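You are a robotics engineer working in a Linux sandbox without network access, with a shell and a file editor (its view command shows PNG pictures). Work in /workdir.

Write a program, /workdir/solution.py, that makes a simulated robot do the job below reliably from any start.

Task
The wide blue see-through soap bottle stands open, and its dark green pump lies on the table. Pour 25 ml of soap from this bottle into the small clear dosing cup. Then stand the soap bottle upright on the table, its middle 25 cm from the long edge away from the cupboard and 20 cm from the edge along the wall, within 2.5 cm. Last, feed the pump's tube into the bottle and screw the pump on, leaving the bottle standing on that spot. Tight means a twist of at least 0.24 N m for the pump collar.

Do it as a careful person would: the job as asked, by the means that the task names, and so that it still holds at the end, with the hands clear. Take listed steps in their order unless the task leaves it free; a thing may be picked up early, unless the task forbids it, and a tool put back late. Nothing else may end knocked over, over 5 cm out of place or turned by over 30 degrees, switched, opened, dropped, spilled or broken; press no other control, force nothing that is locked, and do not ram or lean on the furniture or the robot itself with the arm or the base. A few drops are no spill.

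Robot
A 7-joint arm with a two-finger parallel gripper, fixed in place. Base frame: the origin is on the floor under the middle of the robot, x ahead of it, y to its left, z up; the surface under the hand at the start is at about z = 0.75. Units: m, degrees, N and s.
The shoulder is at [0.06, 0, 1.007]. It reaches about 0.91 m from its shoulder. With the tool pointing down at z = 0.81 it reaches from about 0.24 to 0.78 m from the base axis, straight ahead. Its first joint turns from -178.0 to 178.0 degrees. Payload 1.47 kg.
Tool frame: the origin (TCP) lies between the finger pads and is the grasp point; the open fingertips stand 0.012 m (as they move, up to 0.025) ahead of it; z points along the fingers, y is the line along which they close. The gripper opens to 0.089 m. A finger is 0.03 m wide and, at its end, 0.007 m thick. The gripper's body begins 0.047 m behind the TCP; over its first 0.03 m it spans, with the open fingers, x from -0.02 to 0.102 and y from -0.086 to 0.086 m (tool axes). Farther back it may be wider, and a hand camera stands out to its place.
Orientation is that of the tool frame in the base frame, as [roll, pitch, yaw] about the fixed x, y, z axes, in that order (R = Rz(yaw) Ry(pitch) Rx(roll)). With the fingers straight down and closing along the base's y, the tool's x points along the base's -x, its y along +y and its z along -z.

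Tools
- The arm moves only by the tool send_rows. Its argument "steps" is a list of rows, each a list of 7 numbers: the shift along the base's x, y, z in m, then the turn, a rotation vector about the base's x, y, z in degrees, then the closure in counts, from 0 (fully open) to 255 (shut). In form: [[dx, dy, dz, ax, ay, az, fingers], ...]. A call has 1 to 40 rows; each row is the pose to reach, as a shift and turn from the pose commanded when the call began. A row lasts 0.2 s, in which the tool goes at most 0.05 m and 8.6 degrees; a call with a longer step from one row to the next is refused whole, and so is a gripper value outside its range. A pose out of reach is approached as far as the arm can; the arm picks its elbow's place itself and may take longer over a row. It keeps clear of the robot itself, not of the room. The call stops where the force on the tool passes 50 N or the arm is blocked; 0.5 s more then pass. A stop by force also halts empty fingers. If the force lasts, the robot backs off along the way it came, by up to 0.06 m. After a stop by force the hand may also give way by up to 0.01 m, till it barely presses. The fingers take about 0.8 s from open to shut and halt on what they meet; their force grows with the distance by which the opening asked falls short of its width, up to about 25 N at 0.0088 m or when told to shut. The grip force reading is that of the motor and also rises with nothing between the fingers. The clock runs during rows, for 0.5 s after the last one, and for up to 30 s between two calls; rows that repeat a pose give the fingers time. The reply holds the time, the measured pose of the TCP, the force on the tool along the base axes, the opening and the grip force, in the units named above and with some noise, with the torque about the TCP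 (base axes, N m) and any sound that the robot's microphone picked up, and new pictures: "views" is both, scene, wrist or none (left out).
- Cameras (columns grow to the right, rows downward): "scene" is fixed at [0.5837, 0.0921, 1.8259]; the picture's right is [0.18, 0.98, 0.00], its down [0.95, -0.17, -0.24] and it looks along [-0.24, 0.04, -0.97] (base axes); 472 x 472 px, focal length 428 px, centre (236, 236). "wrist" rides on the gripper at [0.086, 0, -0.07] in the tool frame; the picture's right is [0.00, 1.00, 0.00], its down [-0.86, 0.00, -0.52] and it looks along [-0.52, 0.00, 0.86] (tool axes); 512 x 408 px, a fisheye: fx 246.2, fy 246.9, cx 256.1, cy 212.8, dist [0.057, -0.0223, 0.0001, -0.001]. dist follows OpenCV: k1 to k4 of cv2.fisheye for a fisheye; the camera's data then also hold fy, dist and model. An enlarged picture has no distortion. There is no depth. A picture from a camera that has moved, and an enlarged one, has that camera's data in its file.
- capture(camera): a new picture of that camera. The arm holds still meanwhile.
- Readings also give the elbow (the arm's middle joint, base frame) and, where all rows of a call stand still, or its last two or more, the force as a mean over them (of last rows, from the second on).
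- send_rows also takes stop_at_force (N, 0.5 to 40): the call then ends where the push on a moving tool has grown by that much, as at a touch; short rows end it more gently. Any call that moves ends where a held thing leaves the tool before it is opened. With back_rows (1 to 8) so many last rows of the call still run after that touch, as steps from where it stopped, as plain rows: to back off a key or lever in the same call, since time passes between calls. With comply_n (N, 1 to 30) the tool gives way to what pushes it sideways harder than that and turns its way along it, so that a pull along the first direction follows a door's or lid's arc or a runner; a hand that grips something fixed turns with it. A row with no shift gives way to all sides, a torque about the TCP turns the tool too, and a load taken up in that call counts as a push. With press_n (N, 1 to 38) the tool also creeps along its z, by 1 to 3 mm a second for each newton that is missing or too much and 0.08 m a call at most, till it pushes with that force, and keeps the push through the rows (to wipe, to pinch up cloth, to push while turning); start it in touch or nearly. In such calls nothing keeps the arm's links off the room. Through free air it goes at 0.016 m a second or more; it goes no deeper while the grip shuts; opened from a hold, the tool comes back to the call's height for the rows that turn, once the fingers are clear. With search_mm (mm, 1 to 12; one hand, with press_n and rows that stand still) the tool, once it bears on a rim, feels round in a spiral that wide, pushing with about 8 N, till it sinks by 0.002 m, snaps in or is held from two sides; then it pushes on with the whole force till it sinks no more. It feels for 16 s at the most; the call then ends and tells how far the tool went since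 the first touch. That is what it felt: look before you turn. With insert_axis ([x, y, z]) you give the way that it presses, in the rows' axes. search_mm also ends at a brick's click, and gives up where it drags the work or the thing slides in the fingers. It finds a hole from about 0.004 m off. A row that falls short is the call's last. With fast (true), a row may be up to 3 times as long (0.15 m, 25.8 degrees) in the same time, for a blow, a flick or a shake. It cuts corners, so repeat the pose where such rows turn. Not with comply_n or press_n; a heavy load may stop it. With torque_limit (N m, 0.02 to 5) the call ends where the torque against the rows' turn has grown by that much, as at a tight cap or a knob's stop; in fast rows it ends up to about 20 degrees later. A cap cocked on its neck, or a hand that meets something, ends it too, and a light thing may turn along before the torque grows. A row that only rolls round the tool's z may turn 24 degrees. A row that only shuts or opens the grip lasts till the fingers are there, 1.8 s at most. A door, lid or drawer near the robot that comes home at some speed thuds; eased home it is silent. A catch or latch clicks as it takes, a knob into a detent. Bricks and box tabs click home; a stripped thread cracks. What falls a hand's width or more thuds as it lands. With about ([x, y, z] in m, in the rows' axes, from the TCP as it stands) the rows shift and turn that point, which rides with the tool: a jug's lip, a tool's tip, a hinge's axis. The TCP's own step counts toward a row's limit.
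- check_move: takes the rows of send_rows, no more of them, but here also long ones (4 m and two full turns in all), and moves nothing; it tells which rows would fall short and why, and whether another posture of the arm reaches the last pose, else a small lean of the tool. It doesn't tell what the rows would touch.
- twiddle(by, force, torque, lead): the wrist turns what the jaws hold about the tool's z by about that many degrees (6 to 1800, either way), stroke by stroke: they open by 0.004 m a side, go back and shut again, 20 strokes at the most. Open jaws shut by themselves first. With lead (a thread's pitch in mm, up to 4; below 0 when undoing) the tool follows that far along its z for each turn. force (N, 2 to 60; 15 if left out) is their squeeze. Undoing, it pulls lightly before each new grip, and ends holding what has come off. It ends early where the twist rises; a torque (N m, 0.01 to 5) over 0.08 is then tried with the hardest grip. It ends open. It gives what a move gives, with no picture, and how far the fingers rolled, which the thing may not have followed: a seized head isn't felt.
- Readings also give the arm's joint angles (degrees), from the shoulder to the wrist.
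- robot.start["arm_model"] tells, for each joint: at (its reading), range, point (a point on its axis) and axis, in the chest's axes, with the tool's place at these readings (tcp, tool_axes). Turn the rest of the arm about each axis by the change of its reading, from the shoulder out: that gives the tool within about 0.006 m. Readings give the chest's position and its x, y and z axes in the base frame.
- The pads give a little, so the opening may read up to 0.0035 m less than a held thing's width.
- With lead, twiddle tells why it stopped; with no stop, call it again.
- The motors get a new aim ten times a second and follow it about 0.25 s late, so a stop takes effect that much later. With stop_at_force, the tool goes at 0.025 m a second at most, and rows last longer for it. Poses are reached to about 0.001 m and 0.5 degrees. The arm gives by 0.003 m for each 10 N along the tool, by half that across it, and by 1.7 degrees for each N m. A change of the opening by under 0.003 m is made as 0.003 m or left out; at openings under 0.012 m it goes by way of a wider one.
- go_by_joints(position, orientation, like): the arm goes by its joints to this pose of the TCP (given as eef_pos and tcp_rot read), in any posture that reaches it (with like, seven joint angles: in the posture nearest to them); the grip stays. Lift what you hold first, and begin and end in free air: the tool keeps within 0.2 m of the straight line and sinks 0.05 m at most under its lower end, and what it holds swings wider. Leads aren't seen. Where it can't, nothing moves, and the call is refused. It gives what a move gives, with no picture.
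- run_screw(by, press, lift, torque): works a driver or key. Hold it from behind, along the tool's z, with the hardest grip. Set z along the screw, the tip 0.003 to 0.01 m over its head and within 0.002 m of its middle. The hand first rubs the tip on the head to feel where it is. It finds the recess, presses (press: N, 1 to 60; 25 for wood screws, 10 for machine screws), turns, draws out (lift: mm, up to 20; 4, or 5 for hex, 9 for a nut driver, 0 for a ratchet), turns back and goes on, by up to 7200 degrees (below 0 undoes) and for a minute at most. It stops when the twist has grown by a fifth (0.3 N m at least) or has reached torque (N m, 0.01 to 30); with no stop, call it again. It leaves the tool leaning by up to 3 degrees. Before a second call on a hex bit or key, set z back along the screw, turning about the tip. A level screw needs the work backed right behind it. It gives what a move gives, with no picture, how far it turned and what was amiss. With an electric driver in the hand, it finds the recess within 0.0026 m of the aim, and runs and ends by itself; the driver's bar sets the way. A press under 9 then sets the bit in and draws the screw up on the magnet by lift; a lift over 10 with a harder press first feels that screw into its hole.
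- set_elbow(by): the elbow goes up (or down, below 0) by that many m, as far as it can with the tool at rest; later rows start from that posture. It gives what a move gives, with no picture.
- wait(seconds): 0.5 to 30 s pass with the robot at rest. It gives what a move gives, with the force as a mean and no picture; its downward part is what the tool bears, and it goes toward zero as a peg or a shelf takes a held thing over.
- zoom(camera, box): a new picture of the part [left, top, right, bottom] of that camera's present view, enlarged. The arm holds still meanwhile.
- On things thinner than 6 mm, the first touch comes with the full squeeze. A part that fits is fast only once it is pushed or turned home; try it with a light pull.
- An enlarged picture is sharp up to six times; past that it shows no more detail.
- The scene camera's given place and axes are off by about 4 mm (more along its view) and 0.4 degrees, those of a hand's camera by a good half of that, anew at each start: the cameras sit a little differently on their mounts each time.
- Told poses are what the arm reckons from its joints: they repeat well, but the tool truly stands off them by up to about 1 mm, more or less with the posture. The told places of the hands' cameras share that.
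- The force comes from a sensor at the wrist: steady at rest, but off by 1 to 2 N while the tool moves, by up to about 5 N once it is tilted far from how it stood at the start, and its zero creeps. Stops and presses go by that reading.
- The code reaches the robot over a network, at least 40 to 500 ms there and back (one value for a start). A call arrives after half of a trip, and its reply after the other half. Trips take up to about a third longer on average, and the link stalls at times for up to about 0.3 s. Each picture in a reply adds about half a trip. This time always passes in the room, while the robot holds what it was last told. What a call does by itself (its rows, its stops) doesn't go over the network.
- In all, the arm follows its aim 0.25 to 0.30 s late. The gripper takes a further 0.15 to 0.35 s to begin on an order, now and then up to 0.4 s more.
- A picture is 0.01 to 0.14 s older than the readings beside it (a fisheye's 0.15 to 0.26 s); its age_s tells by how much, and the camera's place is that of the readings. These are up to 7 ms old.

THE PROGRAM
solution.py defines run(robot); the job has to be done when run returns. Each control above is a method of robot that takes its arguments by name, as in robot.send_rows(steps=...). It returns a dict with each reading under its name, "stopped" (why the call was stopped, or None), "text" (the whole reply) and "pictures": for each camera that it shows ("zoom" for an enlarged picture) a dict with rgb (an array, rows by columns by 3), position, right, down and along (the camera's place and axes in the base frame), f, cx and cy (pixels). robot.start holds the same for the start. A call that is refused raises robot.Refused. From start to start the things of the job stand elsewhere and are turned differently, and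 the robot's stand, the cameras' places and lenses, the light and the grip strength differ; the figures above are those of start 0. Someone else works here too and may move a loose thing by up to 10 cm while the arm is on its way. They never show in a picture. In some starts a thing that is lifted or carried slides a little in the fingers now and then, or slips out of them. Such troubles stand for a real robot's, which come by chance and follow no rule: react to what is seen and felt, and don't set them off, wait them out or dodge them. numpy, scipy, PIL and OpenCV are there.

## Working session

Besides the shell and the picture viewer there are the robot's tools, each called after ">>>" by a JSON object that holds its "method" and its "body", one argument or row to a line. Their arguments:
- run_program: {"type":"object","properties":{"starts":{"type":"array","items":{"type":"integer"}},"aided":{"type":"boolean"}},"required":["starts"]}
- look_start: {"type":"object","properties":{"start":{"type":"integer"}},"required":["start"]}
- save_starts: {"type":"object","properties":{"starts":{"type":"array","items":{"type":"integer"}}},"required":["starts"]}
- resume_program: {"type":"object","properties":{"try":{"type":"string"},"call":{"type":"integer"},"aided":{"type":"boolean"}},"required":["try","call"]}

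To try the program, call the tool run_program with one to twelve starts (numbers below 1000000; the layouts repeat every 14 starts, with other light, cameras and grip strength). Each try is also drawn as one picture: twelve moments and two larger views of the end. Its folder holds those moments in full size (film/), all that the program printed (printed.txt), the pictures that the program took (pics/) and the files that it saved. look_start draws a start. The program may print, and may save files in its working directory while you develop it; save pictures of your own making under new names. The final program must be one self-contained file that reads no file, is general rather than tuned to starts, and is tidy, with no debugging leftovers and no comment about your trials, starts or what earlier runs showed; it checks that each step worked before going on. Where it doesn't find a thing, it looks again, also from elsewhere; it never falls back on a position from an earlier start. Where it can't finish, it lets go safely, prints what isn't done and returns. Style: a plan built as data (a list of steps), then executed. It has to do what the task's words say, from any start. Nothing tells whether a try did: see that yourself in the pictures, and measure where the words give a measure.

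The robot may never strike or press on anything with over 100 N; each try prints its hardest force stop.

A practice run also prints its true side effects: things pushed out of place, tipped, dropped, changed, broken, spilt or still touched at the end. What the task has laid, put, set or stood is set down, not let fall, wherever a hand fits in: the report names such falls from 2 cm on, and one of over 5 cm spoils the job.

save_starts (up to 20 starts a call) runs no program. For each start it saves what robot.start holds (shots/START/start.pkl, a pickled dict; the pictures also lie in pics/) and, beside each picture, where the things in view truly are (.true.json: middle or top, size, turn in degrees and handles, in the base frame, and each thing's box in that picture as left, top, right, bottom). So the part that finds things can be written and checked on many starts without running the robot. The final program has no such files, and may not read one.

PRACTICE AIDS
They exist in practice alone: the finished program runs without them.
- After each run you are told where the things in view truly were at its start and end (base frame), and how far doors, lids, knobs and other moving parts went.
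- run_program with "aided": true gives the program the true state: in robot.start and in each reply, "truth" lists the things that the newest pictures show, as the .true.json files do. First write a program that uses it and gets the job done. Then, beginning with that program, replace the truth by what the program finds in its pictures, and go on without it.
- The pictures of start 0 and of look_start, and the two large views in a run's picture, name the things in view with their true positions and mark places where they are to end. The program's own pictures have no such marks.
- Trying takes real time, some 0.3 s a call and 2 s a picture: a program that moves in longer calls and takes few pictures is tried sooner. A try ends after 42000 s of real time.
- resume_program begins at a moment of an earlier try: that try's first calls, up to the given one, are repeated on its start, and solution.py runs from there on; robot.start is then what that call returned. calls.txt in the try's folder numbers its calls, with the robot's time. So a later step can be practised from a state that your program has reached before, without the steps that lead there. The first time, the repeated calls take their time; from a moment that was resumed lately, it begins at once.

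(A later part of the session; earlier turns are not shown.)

View /workdir/dev/t.png

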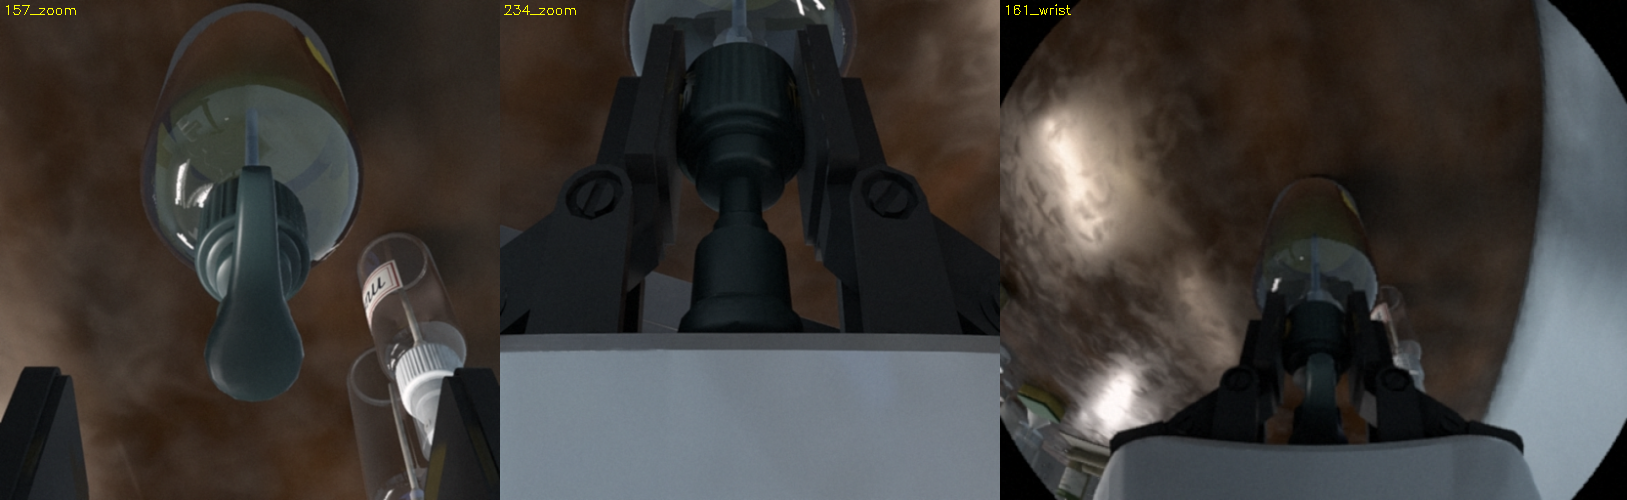

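```bash
cd /workdir && ls dev dev/src && wc -l dev/src/* && cat dev/src/a_head.py dev/src/b_plan.py
```

```text
dev:
base.py
e1.py
e2.py
e3.py
e4.py
e5.py
e6.py
e7.py
e8.py
exp_common.py
lib.py
mk.sh
mont.py
sheet.py
sheet_s0.png
sheet_s1.png
sheet_w0.png
sheet_w1.png
short.sh
src
t.png
t1.py
t2.py
v1.py
v10.py
v11.py
v12.py
v2.py
v3.py
v4.py
v5.py
v6.py
v7.py
v8.py
v9.py
xcommon.py

dev/src:
a_head.py
b_plan.py
c_arm.py
d1_fit.py
d2_survey.py
d3_things.py
   84 dev/src/a_head.py
  177 dev/src/b_plan.py
  150 dev/src/c_arm.py
   89 dev/src/d1_fit.py
   72 dev/src/d2_survey.py
   36 dev/src/d3_things.py
  608 total
"""Dose soap into a cup, stand the bottle on its spot, and screw its pump on.

The job is the list PLAN at the end of this file. Each step looks before it acts and checks
what it did. Lengths are in metres, angles in degrees, places in the robot's base frame.
"""
import math
from collections import namedtuple

import cv2
import numpy as np
from scipy import ndimage, optimize
from scipy.spatial.transform import Rotation

UP = np.array([0.0, 0.0, 1.0])
TABLE_Z = 0.75


class Trouble(Exception):
    """A step did not work; the message says what was seen or felt."""


# ---------------------------------------------------------------- geometry

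Pose = namedtuple("Pose", "p R")


def unit(v):
    v = np.asarray(v, float)
    return v / np.linalg.norm(v, axis=-1, keepdims=True)


def turn(axis, degrees):
    return Rotation.from_rotvec(unit(axis) * math.radians(degrees)).as_matrix()


def turn_onto(a, b):
    """The smallest rotation that takes direction a to direction b."""
    return Rotation.align_vectors([unit(b)], [unit(a)])[0].as_matrix()


def angle_between(a, b):
    return math.degrees(math.acos(np.clip(unit(a) @ unit(b), -1, 1)))


def heading(degrees):
    return np.array([math.cos(math.radians(degrees)), math.sin(math.radians(degrees)), 0.0])


def bearing(v):
    return math.degrees(math.atan2(v[1], v[0]))


def wrapped(degrees):
    return (degrees + 180) % 360 - 180


def on_table(xy, height=0.0):
    return np.array([xy[0], xy[1], TABLE_Z + height])


def hand_axes(azimuth, pitch):
    """Tool axes with the fingers toward `azimuth`, `pitch` below level, the camera above or ahead."""
    ahead, a = heading(azimuth), math.radians(pitch)
    z = ahead * math.cos(a) - UP * math.sin(a)
    x = ahead * math.sin(a) + UP * math.cos(a)
    return np.column_stack([x, np.cross(z, x), z])


def shifted(pose, by):
    return Pose(pose.p + by, pose.R)


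def between(a, b, shares):
    spin = Rotation.from_matrix(b.R @ a.R.T).as_rotvec()
    return [Pose(a.p + (b.p - a.p) * s, Rotation.from_rotvec(spin * s).as_matrix() @ a.R) for s in shares]


def circle(middle, axis, radius, count):
    """Points of a circle and their outward directions."""
    u = unit(np.cross(axis, [0.31, 0.95, 0.02]))
    a = np.linspace(0, 2 * np.pi, count, endpoint=False)[:, None]
    out = np.cos(a) * u + np.sin(a) * np.cross(axis, u)
    return middle + radius * out, out


# ---------------------------------------------------------------- postures and clearance

# Balls (x, y, z, radius) in the tool's frame that cover the hand and its camera.
HAND_BALLS = np.array([
    [0, 0, -0.125, 0.048], [0, 0.028, -0.078, 0.038], [0, -0.028, -0.078, 0.038],
    [0, 0.062, -0.050, 0.028], [0, -0.062, -0.050, 0.028],
    [0.086, 0, -0.072, 0.026], [0.06, 0, -0.115, 0.022]])
FINGER_BALLS = np.array([[0, 0.05, -0.002, 0.018], [0, -0.05, -0.002, 0.018]])
NO_BALLS = np.zeros((0, 4))
MAST = np.array([-0.11, 0.168])      # the post on the robot's stand
MAST_RADIUS = 0.03


class Linkage:
    """Forward and inverse kinematics of the arm, for many postures at once."""

    def __init__(self, start):
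        model, chest = start["arm_model"], np.array(start["chest position"])
        self.zero, self.limits = np.array(model["at"]), np.array(model["range"])
        self.points, self.axes = np.array(model["point"]) + chest, unit(model["axis"])
        self.tool = Pose(np.array(model["tcp"]) + chest,
                         Rotation.from_matrix(np.array(model["tool_axes"]).T).as_matrix())
        self.shoulder = self.points[1]

    def forward(self, q):
        """Tool places, tool axes, joint places and joint axes of the postures q."""
        q = np.atleast_2d(q)
        R, shift = np.tile(np.eye(3), (len(q), 1, 1)), np.zeros((len(q), 3))
        points, axes = np.empty((len(q), 7, 3)), np.empty((len(q), 7, 3))
        for i in range(7):
            points[:, i], axes[:, i] = R @ self.points[i] + shift, R @ self.axes[i]
            a = np.radians(q[:, i] - self.zero[i])[:, None, None]
            k = np.cross(np.eye(3), self.axes[i])
            R = R @ (np.eye(3) + np.sin(a) * k + (1 - np.cos(a)) * (k @ k))
            shift = points[:, i] - R @ self.points[i]
        return R @ self.tool.p + shift, R @ self.tool.R, points, axes

    def pose(self, q):
        p, R = self.forward(q)[:2]
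        return Pose(p[0], R[0])

    def solve(self, p, R, q, rounds):
        """Postures near q that reach the poses (p, R), and which of them do."""
        for _ in range(rounds):
            here, axes_here, points, axes = self.forward(q)
            spin = Rotation.from_matrix(R @ axes_here.transpose(0, 2, 1)).as_rotvec()
            miss = np.hstack([p - here, 0.3 * spin])
            size = np.linalg.norm(miss, axis=1)
            J = np.concatenate([np.cross(axes, here[:, None] - points), 0.3 * axes], axis=2)
            wish = miss * np.minimum(1, 0.1 / (size + 1e-9))[:, None]
            step = J @ np.linalg.solve(J.transpose(0, 2, 1) @ J + 3e-4 * np.eye(6), wish[..., None])
            q = np.clip(q + np.degrees(step[..., 0]), *self.limits.T)
        return q, size < 0.001

    def slack(self, q):
        return np.minimum(q - self.limits[:, 0], self.limits[:, 1] - q).min(axis=-1)

    def balls(self, q, tool_balls):
        """Middles and radii of balls that cover the arm (first eight) and the hand."""
        p, R, points, _ = self.forward(q)
        shoulder, upper, elbow, wrist, flange = (points[:, i] for i in (1, 2, 3, 5, 6))
        motor = flange - 0.09 * R[:, :, 2]
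        arm = [(shoulder + upper) / 2, elbow, 0.7 * elbow + 0.3 * wrist, 0.45 * elbow + 0.55 * wrist,
               0.2 * elbow + 0.8 * wrist, wrist, motor, flange - 0.03 * R[:, :, 2]]
        hand = p[:, None] + tool_balls[:, :3] @ R.transpose(0, 2, 1)
        radii = np.r_[0.075, 0.09, 0.085, 0.08, 0.065, 0.07, 0.06, 0.048, tool_balls[:, 3]]
        return np.concatenate([np.stack(arm, axis=1), hand], axis=1), radii


class Room:
    """What the arm has to keep clear of: table, wall, mast, clutter and the things of the job."""

    CELL = 0.01
    LOW, HIGH = np.array([0.1, -0.7, TABLE_Z]), np.array([1.1, 0.8, TABLE_Z + 0.4])

    def __init__(self):
        self.wall = (np.array([0.0, 1.0]), 0.52)        # outward normal and offset; cautious till seen
        self.unseen_top = TABLE_Z + 0.17                # how high things may stand till they are seen
        self.clutter = None
        self.things = {}                                # name: upright cylinders (x, y, radius, height)

    def set_clutter(self, heights):
        levels = (np.arange(round((self.HIGH[2] - self.LOW[2]) / self.CELL) + 1) - 0.5) * self.CELL
        solid = (levels <= heights[..., None]) & (heights[..., None] > 0)
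        solid[0, 0, 0] = True
        self.clutter = ndimage.distance_transform_edt(~solid) * self.CELL - self.CELL / 2
        self.unseen_top = TABLE_Z

    def distance(self, X, ignore=()):
        """Distance of the points X from the nearest obstacle."""
        d = np.minimum(X[..., 2] - self.unseen_top, self.wall[1] - X[..., :2] @ self.wall[0])
        d = np.minimum(d, np.linalg.norm(X[..., :2] - MAST, axis=-1) - MAST_RADIUS)
        if self.clutter is not None:
            cells = np.moveaxis((X - self.LOW) / self.CELL, -1, 0)
            d = np.minimum(d, ndimage.map_coordinates(self.clutter, cells, order=1, cval=1.0))
        for name, cylinders in self.things.items():
            for x, y, radius, height in cylinders if name not in ignore else ():
                side = np.hypot(X[..., 0] - x, X[..., 1] - y) - radius
                over = X[..., 2] - TABLE_Z - height
                d = np.minimum(d, np.hypot(np.maximum(side, 0), np.maximum(over, 0)) + np.minimum(np.maximum(side, over), 0))
        return d


Choice = namedtuple("Choice", "cost key q")


class Planner:
    """Picks postures for straight moves, and routes through free air between postures."""

    def __init__(self, linkage, room):
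        self.linkage, self.room = linkage, room
        self.random = np.random.default_rng(1)

    def clearance(self, q, tool_balls, ignore=()):
        X, radii = self.linkage.balls(q, tool_balls)
        free = (self.room.distance(X, ignore) - radii).min(axis=1)
        shoulder = self.linkage.shoulder
        far, far_radii = X[:, 5:], radii[5:]
        column = np.hypot(np.linalg.norm(far[..., :2] - shoulder[:2], axis=-1), np.maximum(far[..., 2] - shoulder[2], 0))
        upper_arm = np.linalg.norm(far - X[:, :1], axis=-1)
        return np.minimum(free, (np.minimum(column - 0.06, upper_arm - 0.05) - far_radii).min(axis=1))

    def choices(self, paths, q_now, tool_balls, ignore=(), fits=None, seeds=24):
        """Ranks the paths ({key: poses}, all equally long) with a posture to begin each in."""
        keys = [key for key in paths for _ in range(seeds)]
        p = np.array([[pose.p for pose in paths[key]] for key in keys])
        R = np.array([[pose.R for pose in paths[key]] for key in keys])
        q = self.random.uniform(-1, 1, (len(keys), 7)) * [25, 25, 15, 35, 130, 80, 170] + [0, 20, 0, 105, 0, 30, 0]
        q[:, 0] += np.degrees(np.arctan2(p[:, 0, 1], p[:, 0, 0] - self.linkage.shoulder[0]))
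        q[::seeds] = q_now
        first, good = self.linkage.solve(p[:, 0], R[:, 0], q, 40)
        q, free, slack, effort = first, np.inf, np.inf, 0.0
        for i in range(p.shape[1]):
            before = q
            q, reached = self.linkage.solve(p[:, i], R[:, i], q, 8)
            good &= reached & (np.abs(q - before).max(axis=1) < 45)
            effort = effort + np.abs(q - before).max(axis=1)
            free = np.minimum(free, self.clearance(q, tool_balls, ignore))
            slack = np.minimum(slack, self.linkage.slack(q))
        good &= (free > 0.002) & (slack > 4)
        if fits is not None:
            good &= fits(first)
        cost = (np.maximum(0, 0.04 - free) * 100 + np.maximum(0, 25 - slack) / 8 + np.abs(first[:, 2]) / 50
                + effort / 150 + np.abs(first - q_now) @ [1, 1, 1, 1, 1, 1, 0.4] / 200)
        return [Choice(cost[i], keys[i], first[i]) for i in np.argsort(cost) if good[i]]

    def route(self, q_from, q_to, tool_balls, upright=None):
        """Postures to pass on the way, or None. `upright` is (direction in the tool, greatest tilt)."""
        ends = self.clearance(np.array([q_from, q_to]), tool_balls)
        shares = np.linspace(0, 1, 14)[:, None]
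        needed = np.minimum(0.015, ends.min() - 0.004)

        def judge(vias):
            nodes = np.concatenate([np.tile(q_from, (len(vias), 1, 1)), vias, np.tile(q_to, (len(vias), 1, 1))], axis=1)
            legs = np.diff(nodes, axis=1)
            q = (nodes[:, :-1, None] + shares * legs[:, :, None]).reshape(-1, 7)
            free = self.clearance(q, tool_balls).reshape(len(vias), -1)
            fault = np.maximum(0, needed - free).max(axis=1) * 100
            if upright is not None:
                tilt = np.degrees(np.arccos(np.clip(self.linkage.forward(q)[1][:, 2] @ upright[0], -1, 1)))
                fault += np.maximum(0, tilt.reshape(len(vias), -1) - upright[1]).max(axis=1) / 10
            length = np.linalg.norm(legs * [2, 2, 1, 1.5, 1, 1, 0.5], axis=2).sum(axis=1)
            return 20 * fault + 60 * np.maximum(0, 0.04 - free).mean(axis=1) + length / 200, fault, free.min(axis=1)

        best = q_from + np.array([[1 / 3], [2 / 3]]) * (q_to - q_from)
        cost, fault, free = (value[0] for value in judge(best[None]))
        if fault == 0 and free >= min(0.03, ends.min() - 0.002):
            return [q_to]
        for spread in (30, 30, 20, 20, 12, 12, 8, 8, 4, 4):
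            vias = best + self.random.normal(0, 1, (120, 2, 7)) * self.random.uniform(0.2, 1, (120, 1, 1)) * spread
            vias = np.clip(vias, self.linkage.limits[:, 0] + 6, self.linkage.limits[:, 1] - 6)
            costs, faults, _ = judge(vias)
            if costs.min() < cost:
                best, cost, fault = vias[costs.argmin()], costs.min(), faults[costs.argmin()]
        return [*best, q_to] if fault == 0 else None
```

```bash
cd /workdir && cat dev/src/c_arm.py dev/src/d1_fit.py
```

```text
# ---------------------------------------------------------------- the robot

WIDEST = 0.0888


class View:
    """A picture with its camera."""

    def __init__(self, picture):
        self.rgb = np.asarray(picture["rgb"], np.float32)
        self.position = np.array(picture["position"], float)
        self.axes = unit([picture["right"], picture["down"], picture["along"]])
        self.focal = np.array([picture["f"], picture.get("fy", picture["f"])])
        self.centre = np.array([picture["cx"], picture["cy"]])
        self.bend = picture["dist"] if picture.get("model") == "fisheye" else None
        self.size = np.array(self.rgb.shape[1::-1])

    def pixels(self, X):
        c = (np.asarray(X) - self.position) @ self.axes.T
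        if self.bend is None:
            return self.centre - 0.5 + self.focal * c[..., :2] / np.maximum(c[..., 2:], 1e-6)
        r = np.maximum(np.linalg.norm(c[..., :2], axis=-1, keepdims=True), 1e-9)
        return self.centre - 0.5 + self.focal * c[..., :2] / r * self.bent(np.arctan2(r, c[..., 2:]))

    def bent(self, a):
        return a * np.polyval([*self.bend[::-1], 1], np.minimum(a, 1.4) ** 2)

    def rays(self, uv):
        xy = (np.asarray(uv) + 0.5 - self.centre) / self.focal
        if self.bend is None:
            return unit(np.concatenate([xy, np.ones_like(xy[..., :1])], axis=-1)) @ self.axes
        r = np.maximum(np.linalg.norm(xy, axis=-1, keepdims=True), 1e-9)
        angles = np.linspace(0, 1.5, 300)
        a = np.interp(r, self.bent(angles), angles)
        return np.concatenate([xy / r * np.sin(a), np.cos(a)], axis=-1) @ self.axes

    def at_height(self, uv, z):
        rays = self.rays(uv)
        return self.position + rays * (z - self.position[2]) / np.minimum(rays[..., 2:], -1e-3)

    def sample(self, image, uv, outside=np.nan):
        """Values of an image of this view's size at the pixels uv."""
        flat = np.asarray(uv, np.float32).reshape(-1, 2)
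        rows = np.resize(flat, (len(flat) // 1024 + 1, 1024, 2))
        values = cv2.remap(image, rows, None, cv2.INTER_LINEAR, borderValue=(outside,) * 4)
        return values.reshape(-1, *image.shape[2:])[:len(flat)].reshape(*np.shape(uv)[:-1], *image.shape[2:])


class Arm:
    """The robot's controls in terms of poses and postures."""

    def __init__(self, robot, room):
        self.robot = robot
        self.linkage = Linkage(robot.start)
        self.planner = Planner(self.linkage, room)
        self.closure = 0
        self.reply = robot.start
        self.wrist_view = View(robot.start["pictures"]["wrist"])
        self.mount = Pose(self.pose.R.T @ (self.wrist_view.position - self.pose.p), self.wrist_view.axes @ self.pose.R)

    @property
    def pose(self):
        return Pose(np.array(self.reply["eef_pos"]), Rotation.from_euler("xyz", self.reply["tcp_rot"], degrees=True).as_matrix())

    @property
    def q(self):
        return np.array(self.reply["joint angles"])

    @property
    def opening(self):
        return self.reply["grip_width"]

    def call(self, control, **arguments):
        reply = getattr(self.robot, control)(**arguments)
        if "eef_pos" in reply:
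            self.reply = reply
        return reply

    def follow(self, poses, **options):
        """Goes through the poses, a row each; returns why it stopped early, or None."""
        for i in range(0, len(poses), 40):
            here = self.pose
            rows = [[*(pose.p - here.p).tolist(), *Rotation.from_matrix(pose.R @ here.R.T).as_rotvec(degrees=True).tolist(),
                     self.closure] for pose in poses[i:i + 40]]
            stopped = self.call("send_rows", steps=rows, **options)["stopped"]
            if stopped:
                return stopped
        return None

    def line(self, goal, stride=0.03, **options):
        """Goes straight to a pose, easing in and out."""
        here = self.pose
        spin = math.degrees(Rotation.from_matrix(goal.R @ here.R.T).magnitude())
        count = math.ceil(1.5 * max(np.linalg.norm(goal.p - here.p) / stride, spin / 6, 0.1))
        s = np.arange(1, count + 1) / count
        return self.follow(between(here, goal, s * s * (3 - 2 * s)), **options)

    def move(self, goal, stride=0.03):
        """A straight move that nothing may stop."""
        stopped = self.line(goal, stride)
        if stopped or np.linalg.norm(self.pose.p - goal.p) > 0.006:
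            raise Trouble(f"a move did not arrive: {stopped}")

    def travel(self, q_goal, tool_balls, upright=None):
        """Goes through free air to a posture; returns whether it got there."""
        route = self.planner.route(self.q, q_goal, tool_balls, upright)
        if route is None:
            return False
        for q_from, q_to in zip([self.q, *route], route):
            hops = math.ceil(max(np.abs((q_to - q_from) / [50, 40, 50, 50, 50, 50, 120]).max(), 0.01))
            for i in range(1, hops + 1):
                if not self.hop(q_from + (q_to - q_from) * i / hops):
                    return False
        return True

    def hop(self, q):
        pose = self.linkage.pose(q)
        try:
            reply = self.call("go_by_joints", position=pose.p.tolist(), like=q.tolist(),
                              orientation=Rotation.from_matrix(pose.R).as_euler("xyz", degrees=True).tolist())
        except self.robot.Refused:
            return False
        if reply["stopped"]:
            raise Trouble(f"a move did not arrive: {reply['stopped']}")
        return True

    def open_to(self, width):
        self.closure = int(round(255 * (1 - min(width, WIDEST) / WIDEST)))
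        self.call("send_rows", steps=[[0, 0, 0, 0, 0, 0, self.closure]])

    def shut(self):
        self.open_to(0.0)

    def rest(self, seconds):
        """Waits, and returns the mean force meanwhile."""
        return np.array(self.call("wait", seconds=seconds)["mean force"])

    def picture(self, camera="wrist"):
        return View(self.call("capture", camera=camera)["pictures"][camera])

    def close_up(self, middle, radius):
        """An enlarged picture from the hand's camera of a ball of that radius."""
        pose, lens = self.pose, self.wrist_view
        lens.position, lens.axes = pose.p + pose.R @ self.mount.p, self.mount.R @ pose.R.T
        half = np.clip(1.1 * lens.focal[0] * math.atan(radius / np.linalg.norm(middle - lens.position)), 42, 190)
        u, v = np.clip(lens.pixels(middle), half, lens.size - half)
        box = [int(u - half), int(v - half), int(u + half), int(v + half)]
        return View(self.call("zoom", camera="wrist", box=box)["pictures"]["zoom"])



# ---------------------------------------------------------------- fitting outlines to pictures

class Shape:
    """A turned shape. Its points are (place along the axis, radius), given in millimetres.

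    `solids` are convex profiles; `rings` are circles that show all round, `bands` only in front.
    """

    def __init__(self, solids, rings=(), bands=(), spacing=3.0):
        sides = []
        circles = [(*ring, 1, 0, -1, 0) for ring in rings] + [(*band, 0, 1, 0, 0) for band in bands]
        for profile in map(np.array, solids):
            steps = np.diff(profile, axis=0)
            normals = unit(steps[:, ::-1] * [-1, 1])
            circles += np.hstack([profile[1:-1], normals[:-1], normals[1:]]).tolist()
            for first, step in zip(profile, steps):
                count = math.ceil(step[0] / spacing)
                sides += [(*(first + step * (i + 0.5) / count) / 1000, -step[1] / step[0], hand)
                          for i in range(count) for hand in (-1, 1)]
        self.sides = np.reshape(sides, (-1, 4)).T
        self.circles = np.reshape([(s / 1000, r / 1000, angle, *normals) for s, r, *normals in circles
                                   for angle in np.linspace(-np.pi, np.pi, int(6.3 * r / spacing) + 8, endpoint=False)], (-1, 7)).T

    def outline(self, base, axis, eye):
        """Points of the outline seen from `eye`, the directions across it, and which of them show."""
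        base, axis = np.broadcast_arrays(np.atleast_2d(base)[:, None], np.atleast_2d(axis)[:, None])
        height = ((eye - base) * axis).sum(axis=-1)
        toward = eye - base - height[..., None] * axis
        away = np.linalg.norm(toward, axis=-1) + 1e-9
        toward = toward / away[..., None]
        aside = np.cross(axis, toward)

        def around(angle):
            return np.cos(angle)[..., None] * toward + np.sin(angle)[..., None] * aside

        s, r, slope, hand = self.sides
        cosine = (r + slope * (s - height)) / away
        out = around(hand * np.arccos(np.clip(cosine, -1, 1)))
        sides = base + s[:, None] * axis + r[:, None] * out, out + slope[:, None] * axis, np.abs(cosine) < 1
        s, r, angle, *normals = self.circles
        points = base + s[:, None] * axis + r[:, None] * around(angle)
        before, after = (ns * (height - s) + nr * (away * np.cos(angle) - r) > 0 for ns, nr in (normals[:2], normals[2:]))
        circles = points, np.cross(points - eye, around(angle + np.pi / 2)), before != after
        return joined(sides, circles)


def joined(*outlines):
    return tuple(np.concatenate(parts, axis=1) for parts in zip(*outlines))


class Edges:
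    """The edges of a picture, with their direction as a doubled angle."""

    def __init__(self, view):
        self.view = view
        smooth = cv2.GaussianBlur(np.log(view.rgb + 15), (0, 0), 0.9)
        gx, gy = cv2.Sobel(smooth, -1, 1, 0), cv2.Sobel(smooth, -1, 0, 1)
        strength = (gx * gx + gy * gy).sum(axis=2)
        level = strength / 2 + cv2.GaussianBlur(strength, (0, 0), 1.5) / 2 + 8 * np.median(strength)
        self.field = np.dstack([(gx * gx - gy * gy).sum(axis=2), 2 * (gx * gy).sum(axis=2)]) / level[..., None]

    def support(self, field, points, across, shows):
        """How well each point of an outline lies along an edge, from -1 to 1."""
        points, values = points[shows], np.zeros(shows.shape)
        uv = self.view.pixels(points)
        du, dv = unit(self.view.pixels(points + 1e-4 * unit(across[shows] + 1e-12)) - uv + 1e-12).T
        edge = self.view.sample(field, uv, 0.0)
        values[shows] = edge[:, 0] * (du * du - dv * dv) + 2 * edge[:, 1] * du * dv
        return values

    def fit(self, outline, guess, reach, pixel):
        """The numbers within `reach` of `guess` whose outline lies best on the edges, and how well.

        `outline` takes rows of numbers; `pixel` is how many pixels the outline may be off at first.
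        """
        random = np.random.default_rng(0)
        guess, reach = np.array(guess, float), np.array(reach, float)
        rows = guess + reach * random.uniform(-1, 1, (1500, len(guess)))
        for blur in np.geomspace(max(pixel / 10, 2.0), 0.6, 3 + 3 * np.count_nonzero(reach)):
            field = cv2.GaussianBlur(self.field, (0, 0), blur)
            points, across, shows = outline(rows)
            scores = self.support(field, points, across, shows).sum(axis=1) / np.maximum(shows.sum(axis=1), 1)
            best = rows[np.argsort(-scores)[:24]]
            spread = (best[random.integers(24, size=300)] - best[random.integers(24, size=300)]) * random.uniform(0.1, 0.9, (300, 1))
            jitter = random.normal(0, 1, spread.shape) * reach * blur / pixel / 3
            rows = np.vstack([best, np.clip(best[random.integers(12, size=300)] + spread + jitter, guess - reach, guess + reach)])
        return best[0], float(scores.max())
```

```bash
cd /workdir && cat dev/src/d2_survey.py dev/src/d3_things.py; cat dev/lib.py dev/mk.sh dev/xcommon.py
```

```text
# ---------------------------------------------------------------- the table and what stands on it

def table_grid(cell):
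    x, y = np.meshgrid(*(np.arange(low, high + cell / 2, cell) for low, high in zip(Room.LOW[:2], Room.HIGH[:2])), indexing="ij")
    return np.dstack([x, y, np.full_like(x, TABLE_Z)])


def oddness(view):
    """How unlike the table's wood each pixel is: about 0 for wood, 1 for grey, NaN if it tells nothing."""
    red, green, blue = np.moveaxis(np.log(cv2.GaussianBlur(view.rgb, (0, 0), 1.0) + 4), -1, 0)
    tint = np.dstack([red - green, red - blue])
    if view.bend is not None:
        v, u = np.indices(tint.shape[:2])
        rays = view.rays(np.dstack([u, v]))
        x, y, z = np.moveaxis(rays @ view.axes.T, -1, 0)
        hand = (y > 0.5 * z) | ((y > 0.12 * z) & (np.abs(x) > 0.28 * z) & (np.abs(x) < 1.9 * y + 0.3 * z))
        tint[hand | (z < 0.55)] = np.nan
    on_top = view.sample(tint, view.pixels(table_grid(0.02)[10:36, 25:58])).reshape(-1, 2)
    wood = np.nanpercentile(on_top, 60, axis=0)
    less_green, less_blue = np.moveaxis(wood - tint, -1, 0)
    pale = (less_green / 0.2 + less_blue / 0.42) / 2
    return np.maximum(pale, np.abs(less_blue - 2.0 * less_green) / 0.22).astype(np.float32)


class Survey:
    """What a set of pictures tells of the table."""

    def __init__(self, views):
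        self.views = [(view, oddness(view)) for view in views]

    def readings(self, X):
        """Oddness at the points X, one row for each picture."""
        return np.array([view.sample(odd, view.pixels(X)) for view, odd in self.views])

    def edge(self, outward, along):
        """The table's edge on that side, as outward normal and offset, or None."""
        outward, steps = np.array(outward, float), np.arange(0.0, 0.7, 0.002)
        lines = np.array(along)[:, None] + steps[:, None] * outward
        odd = np.ma.median(np.ma.masked_invalid(self.readings(np.insert(lines, 2, TABLE_Z, axis=-1))), axis=0).filled(1.2)
        last = np.argmax(np.cumsum(np.clip(0.7 - odd, -0.25, 0.5), axis=1), axis=1)
        points = lines[np.arange(len(lines)), last] + 0.001 * outward
        normals = np.array([turn(UP, a)[:2, :2] @ outward for a in np.arange(-25, 25, 0.25)])
        offsets = normals @ points.T
        misses = np.abs(offsets - np.median(offsets, axis=1, keepdims=True))
        best = np.minimum(misses, 0.008).mean(axis=1).argmin()
        return (normals[best], np.median(offsets[best])) if np.mean(misses[best] < 0.008) > 0.6 else None

    def heights(self):
        """How high something may stand on each cell of the room's grid."""
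        grid, heights = table_grid(Room.CELL), 0.0
        for level in np.arange(0.005, 0.18, Room.CELL):
            odd = self.readings(grid + level * UP)
            heights = np.where(np.fmin.reduce(odd) < 0.5, heights, level + Room.CELL / 2)
        return heights

    def candidates(self, thing, count):
        """The places (x, y, heading) that look most like the thing, best first."""
        cell = 0.005
        grid, layers = table_grid(cell), {}
        for height in {mark[2] for mark in thing.marks}:
            odd = np.clip(self.readings(grid + height * UP), 0, 1)
            layers[height] = (np.nansum(odd, axis=0) + 0.1) / (np.isfinite(odd).sum(axis=0) + 0.3)
        scores = []
        for angle in thing.headings:
            shifts = np.rint(thing.marks[:, :2] @ turn(UP, -angle)[:2, :2] / cell).astype(int)
            scores.append(sum(weight * np.roll(layers[height], -shift, (0, 1)) for shift, (_, _, height, weight) in zip(shifts, thing.marks)))
        score, which = np.max(scores, axis=0), np.argmax(scores, axis=0)
        peaks = np.argwhere(score == ndimage.maximum_filter(score, 11))
        peaks = sorted(map(tuple, peaks), key=lambda peak: -score[peak])[:count]
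        return [np.array([*grid[peak][:2], thing.headings[which[peak]], score[peak]]) for peak in peaks]


# ---------------------------------------------------------------- the three things of the job

BOTTLE_SHAPE = Shape(
    [[(0, 0), (0, 29.1), (6, 32.55), (91, 32.55), (97, 31.9), (103.2, 29.4), (109.1, 24.6), (113.3, 17.4)],
     [(90, 31.45), (91, 31.45), (96.7, 30.8), (102.6, 28.4), (108.2, 23.9), (112.2, 17.1)]],
    rings=[(134, 11.25), (134, 9.1)])
CUP_SHAPE = Shape([[(1, 18.3), (47, 24.15)]], rings=[(48, 24.45), (1, 18.05)], spacing=2.0)

# The pump is measured from the top of its collar toward the tip of its tube.
PUMP_SHAPE = Shape(
    [[(-32.7, 7.7), (-20.3, 7.7), (-20.3, 5)], [(-16, 4.05), (-8, 4.05)], [(-7.9, 4), (-7.9, 8.6), (-2, 8.6)],
     [(1, 11), (1, 13.7), (22.3, 13.7), (22.3, 6)], [(24, 5.65), (32, 5.65)], [(32, 5.65), (35.7, 3.75)],
     [(35.7, 3.75), (42.6, 3.75)], [(42.6, 3.75), (46.1, 2.2)]],
    bands=[(22.3, 13.7), (1, 13.7), (-7.9, 8.6), (-20.3, 7.7)], spacing=1.5)
TUBE_JOINTS = np.array([(46, 0), (81, 0), (105, 1.0), (125.9, 4.2)]) / 1000      # along and across the axis
TUBE_SHAPES = [Shape([[(0, 2.2), (35, 2.2)]]), Shape([[(0, 2.2), (24, 2.2)]]),
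               Shape([[(0, 2.2), (21.1, 2.2)]], bands=[(21.1, 2.2)] * 2)]
NOZZLE_SHAPE = Shape([[(10, 3.0), (33, 2.6), (36, 1.0)]], spacing=1.5)

Lie = namedtuple("Lie", "base axis side")       # where a thing is, its axis, and a direction across it


def pump_outline(lie, eye):
    """The pump's outline; its tube bends toward `lie.side`."""
    joints = [lie.base + along * lie.axis + across * lie.side for along, across in TUBE_JOINTS]
    tube = [shape.outline(a, unit(b - a), eye) for shape, a, b in zip(TUBE_SHAPES, joints, joints[1:])]
    return joined(PUMP_SHAPE.outline(lie.base, lie.axis, eye), *tube)


def varied(lie, rows):
    """Lies near a given one: rows of a shift, a tilt as a rotation vector, and a roll about the axis."""
    rows = np.atleast_2d(rows)
    spin = Rotation.from_rotvec(rows[:, 3:6], degrees=True) * Rotation.from_rotvec(rows[:, 6:] * lie.axis, degrees=True)
    return Lie(lie.base + rows[:, :3], spin.apply(lie.axis), spin.apply(lie.side))
import sys,glob,pickle,os,time
src=''.join(open(f).read() for f in sorted(glob.glob('/workdir/dev/src/[a-d]*_*.py')))
exec(compile(src,'SRC','exec'))
np.set_printoptions(precision=4, suppress=True, linewidth=170)
def logs():
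    out={}
    for f in glob.glob('/workdir/runs/01[34]_start*/log.pkl'):
        out[int(f.split('start')[1].split('/')[0])]=f
    return dict(sorted(out.items()))
def load(n): return pickle.load(open(logs()[n],'rb'))
def tr(e,name):
    for t in e['truth']:
        if t['name']==name: return t
def anytr(L,name):
    for e in L:
        t=tr(e,name)
        if t: return t
def tag(L,t): return [e for e in L if e['tag']==t]
def sheet(ims,cols,h=None,name='/workdir/dev/t.png'):
    L=[]
    for im in ims:
        im=np.clip(np.nan_to_num(im),0,255).astype(np.uint8)
        if im.ndim==2: im=np.dstack([im]*3)
        if h: im=cv2.resize(im,(int(im.shape[1]*h/im.shape[0]),h),interpolation=cv2.INTER_AREA)
        L.append(im)
    rows=[]
    for i in range(0,len(L),cols):
        H=max(x.shape[0] for x in L[i:i+cols])
        rows.append(np.hstack([cv2.copyMakeBorder(x,0,H-x.shape[0],0,2,0) for x in L[i:i+cols]]))
    W=max(r.shape[1] for r in rows)
    cv2.imwrite(name,np.vstack([cv2.copyMakeBorder(r,0,2,0,W-r.shape[1],0) for r in rows])[...,::-1])
def label(im,s):
    im=np.ascontiguousarray(np.clip(np.nan_to_num(im),0,255).astype(np.uint8))
    if im.ndim==2: im=np.dstack([im]*3)
    cv2.putText(im,str(s),(3,16),0,0.55,(255,255,0),1); return im
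def pic(path):
    import json
    d=json.load(open(path[:-4]+'.json')); d['rgb']=cv2.imread(path)[...,::-1].copy(); return d
def draw(view,out,scale=1,im=None,col=(255,0,0)):
    if im is None: im=cv2.resize(np.clip(view.rgb,0,255).astype(np.uint8),None,fx=scale,fy=scale,interpolation=cv2.INTER_CUBIC)
    P,_,ok=out
    for u,v in (view.pixels(P[0][ok[0]])+0.5)*scale-0.5:
        if abs(u)<5000 and abs(v)<5000: cv2.circle(im,(int(round(u*4)),int(round(v*4))),5,col,-1,cv2.LINE_AA,2)
    return im
#!/bin/bash
cd /workdir; cat dev/src/[a-c]_*.py dev/xcommon.py "$@" > solution.py
import pickle
np.set_printoptions(precision=4, suppress=True, linewidth=170)
KNOWN = {'stopped','text','t','eef_pos','tcp_rot','force','ft_torque','grip_width','finger_force','joint angles','elbow','chest position','chest axes','truth','pictures','arm_model','mean force',"joints allow a turn about the tool's z of"}
def say(A, tag):
    r = A.reply
    print(tag, 't', r['t'], r['eef_pos'], r['tcp_rot'], 'q', r['joint angles'], 'F', r.get('mean force', r['force']), 'T', r['ft_torque'], 'w', r['grip_width'], r['finger_force'], r['stopped'], {k:v for k,v in r.items() if k not in KNOWN})
def truth(r, name):
    for t in r.get('truth', []):
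        if t['name'] == name: return t
def pumpinfo(r):
    o=[]
    for n in ('pump collar','pump swivel','soap pump','soap pump bottle'):
        t = truth(r,n)
        if t: o.append(n.split()[-1]+' '+' '.join(f"{k}={t[k]}" for k in (('centre','tilt','yaw') if 'tilt' in t else ('pivot','axis','now') if 'pivot' in t else ('now',))))
    print('     ',' | '.join(o))
def resumed_arm(robot, room, n):
    s = pickle.load(open(f'/workdir/shots/{n}/start.pkl','rb'))
    now = robot.start; robot.start = s
    A = Arm(robot, room); robot.start = now
    A.reply = now if 'eef_pos' in now else robot.wait(seconds=0.5)
    A.closure = 255 if A.reply['finger_force'] > 10 else int(round(255*(1-A.opening/WIDEST)))
    return A
```

```bash
cd /workdir; echo ------; cat dev/v9.py; echo ------; cat dev/v7.py; echo ------; cat dev/v12.py
```

```text
------
exec(open('/workdir/dev/lib.py').read())
Thing=namedtuple('Thing','marks headings')
def marks(inside,outside):
    return np.array([(*np.divide(p,1000),1/len(inside)) for p in inside]+[(*np.divide(p,1000),-1/len(outside)) for p in outside])
def ring(r,h): return [(*(r*heading(a)[:2]),h) for a in range(0,360,45)]
T={'soap pump bottle':Thing(marks(ring(20,50)+ring(22,90)+ring(5,120),ring(50,50)+ring(48,90)+ring(40,120)),[0]),
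 'dosing cup':Thing(marks(ring(11,5)+ring(17,45),ring(36,5)+ring(36,45)+ring(12,110)),[0]),
 'pump swivel':Thing(marks([(s,0,13) for s in (-28,-5,5,15,30)]+[(10,w,13) for w in (-8,8)]+[(s,0,22) for s in range(45,120,18)],[(s,w,13) for s in (-10,15,45,75,105) for w in (-25,25)]+[(-55,0,13)]),range(0,360,5))}
for n in logs():
    L=load(n)
    for mode in ('all','one'):
        S=Survey([View(e['pic']) for e in L if e['tag'].startswith(('survey','start') if mode=='all' else 'survey3:scene')]); o=[]; t0=time.time()
        for name,th in T.items():
            c=np.array(anytr(L,name)['centre'])[:2]; C=np.array(S.candidates(th,30)); d=np.linalg.norm(C[:,:2]-c,axis=1); k=d.argmin()
            o.append(f"{name[-6:]} rank {k} err {d[k]*1000:4.0f} s {C[k,3]:.2f} other {C[0 if k else 1,3]:.2f} at {C[0 if k else 1,:2].round(2)} {C[k,2]:.0f}")
        print(n,mode,' | '.join(o),round(time.time()-t0,1))
------
exec(open('/workdir/dev/lib.py').read())
def refine(E,normal,offset,around):
    side=np.cross(UP,[*normal,0]); mid=on_table(around+normal*(offset-normal@around)); t=np.linspace(-0.18,0.18,120)
    n3=np.r_[normal,0]
    def outline(rows):
        P=mid+t[:,None]*side+(rows[:,:1]+rows[:,1:]*t)[...,None]*n3
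        return P,np.broadcast_to(n3,P.shape),np.ones(P.shape[:2],bool)
    (d,k),s=E.fit(outline,[0,0],[0.025,0.1],15)
    n=unit(n3-k*side)[:2]
    return n,n@(mid+d*n3)[:2],s
for n in logs():
    L=load(n); t0=time.time()
    S=Survey([View(e['pic']) for e in L if e['tag'].startswith(('survey','start'))])
    top=anytr(L,'table top')['top']
    near=S.edge([-1,0],[(0.5,y) for y in np.arange(-0.1,0.45,0.01)]); wall=S.edge([0,1],[(x,0.2) for x in np.arange(0.33,0.8,0.01)])
    goal=np.linalg.solve([near[0],wall[0]],[near[1]-0.25,wall[1]-0.2])
    o=[]
    for t in ('survey0:wrist','survey3:scene'):
        E=Edges(View(tag(L,t)[0]['pic']))
        a=refine(E,*near,goal-[0,0.05]); b=refine(E,*wall,goal)
        g=np.linalg.solve([a[0],b[0]],[a[1]-0.25,b[1]-0.2])
        o+=[((g-[top[0]-0.22,top[1]+0.425])*1000).round(1),round(a[2],2),round(b[2],2),round(bearing(b[0]),1),' | ']
    e=tag(L,'farbottle:zoom')[0]
    print(n,*o)
------
exec(open('/workdir/dev/lib.py').read())
c=on_table(anytr(load(2),'dosing cup')['centre']); ims=[]
def wall(v,b,H,A,inset):
    toward=unit((v.position-b)*[1,1,0]); out=np.cos(A)[...,None]*toward+np.sin(A)[...,None]*np.cross(UP,toward)
    return v.pixels(b+H[...,None]*UP+(0.01835+ (0.02445-0.01835)*H/0.048-inset)[...,None]*out)
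for f in sorted(glob.glob('/workdir/runs/007_start2/pics/*zoom.png'))[:-1]:
    v=View(pic(f)); E=Edges(v)
    b,s=E.fit(lambda r:CUP_SHAPE.outline(r,UP,v.position),c,[.012]*3,40)
    H,A=np.meshgrid(np.arange(0,0.048,0.0001),np.radians(np.arange(-90,270,0.5)),indexing='ij')
    im=v.sample(v.rgb,wall(v,b,H,A,np.where(np.cos(A)<0,0.0007,0)),0)
    l=np.log(im+4); y=(l[...,0]+l[...,1])/2-l[...,2]
    a=np.degrees(A[0]); cols=(np.abs(a-180)>12)&(np.abs(a-180)<50)
    prof=np.median(y[:,cols],axis=1); lo=np.median(prof[-30:]); hi=np.percentile(prof,99)
    lev=np.nonzero(prof>lo+0.2)[0]
    print(f[-12:],((b-c)*1000).round(1),round(s,2),'lo %.2f hi %.2f'%(lo,hi),'level',lev[-1]/10 if len(lev) else 0, prof[10::40].round(2)[:11])
    if f[-12:-9] in ('063','077','087','091'):
        im=np.clip(im*1.4,0,255).astype(np.uint8)
        for k in range(0,48,5): cv2.line(im,(0,k*10),(15,k*10),(255,0,0),1); cv2.putText(im,str(k),(17,k*10+4),0,0.4,(255,0,0),1)
        ims.append(im)
    if f[-12:-9] in ('063','068','091'):
        g=im[...,1].astype(float); d=cv2.GaussianBlur(g,(0,0),8)-g
        for a0 in (45,55,-45,-55):
            p=d[:,int((a0+90)*2)-6:int((a0+90)*2)+6].mean(1); pk=[i/10 for i in range(5,470) if p[i]==p[max(0,i-20):i+20].max() and p[i]>12]
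            if len(pk)>3: print('   marks',a0,pk)
sheet(ims,2)
```

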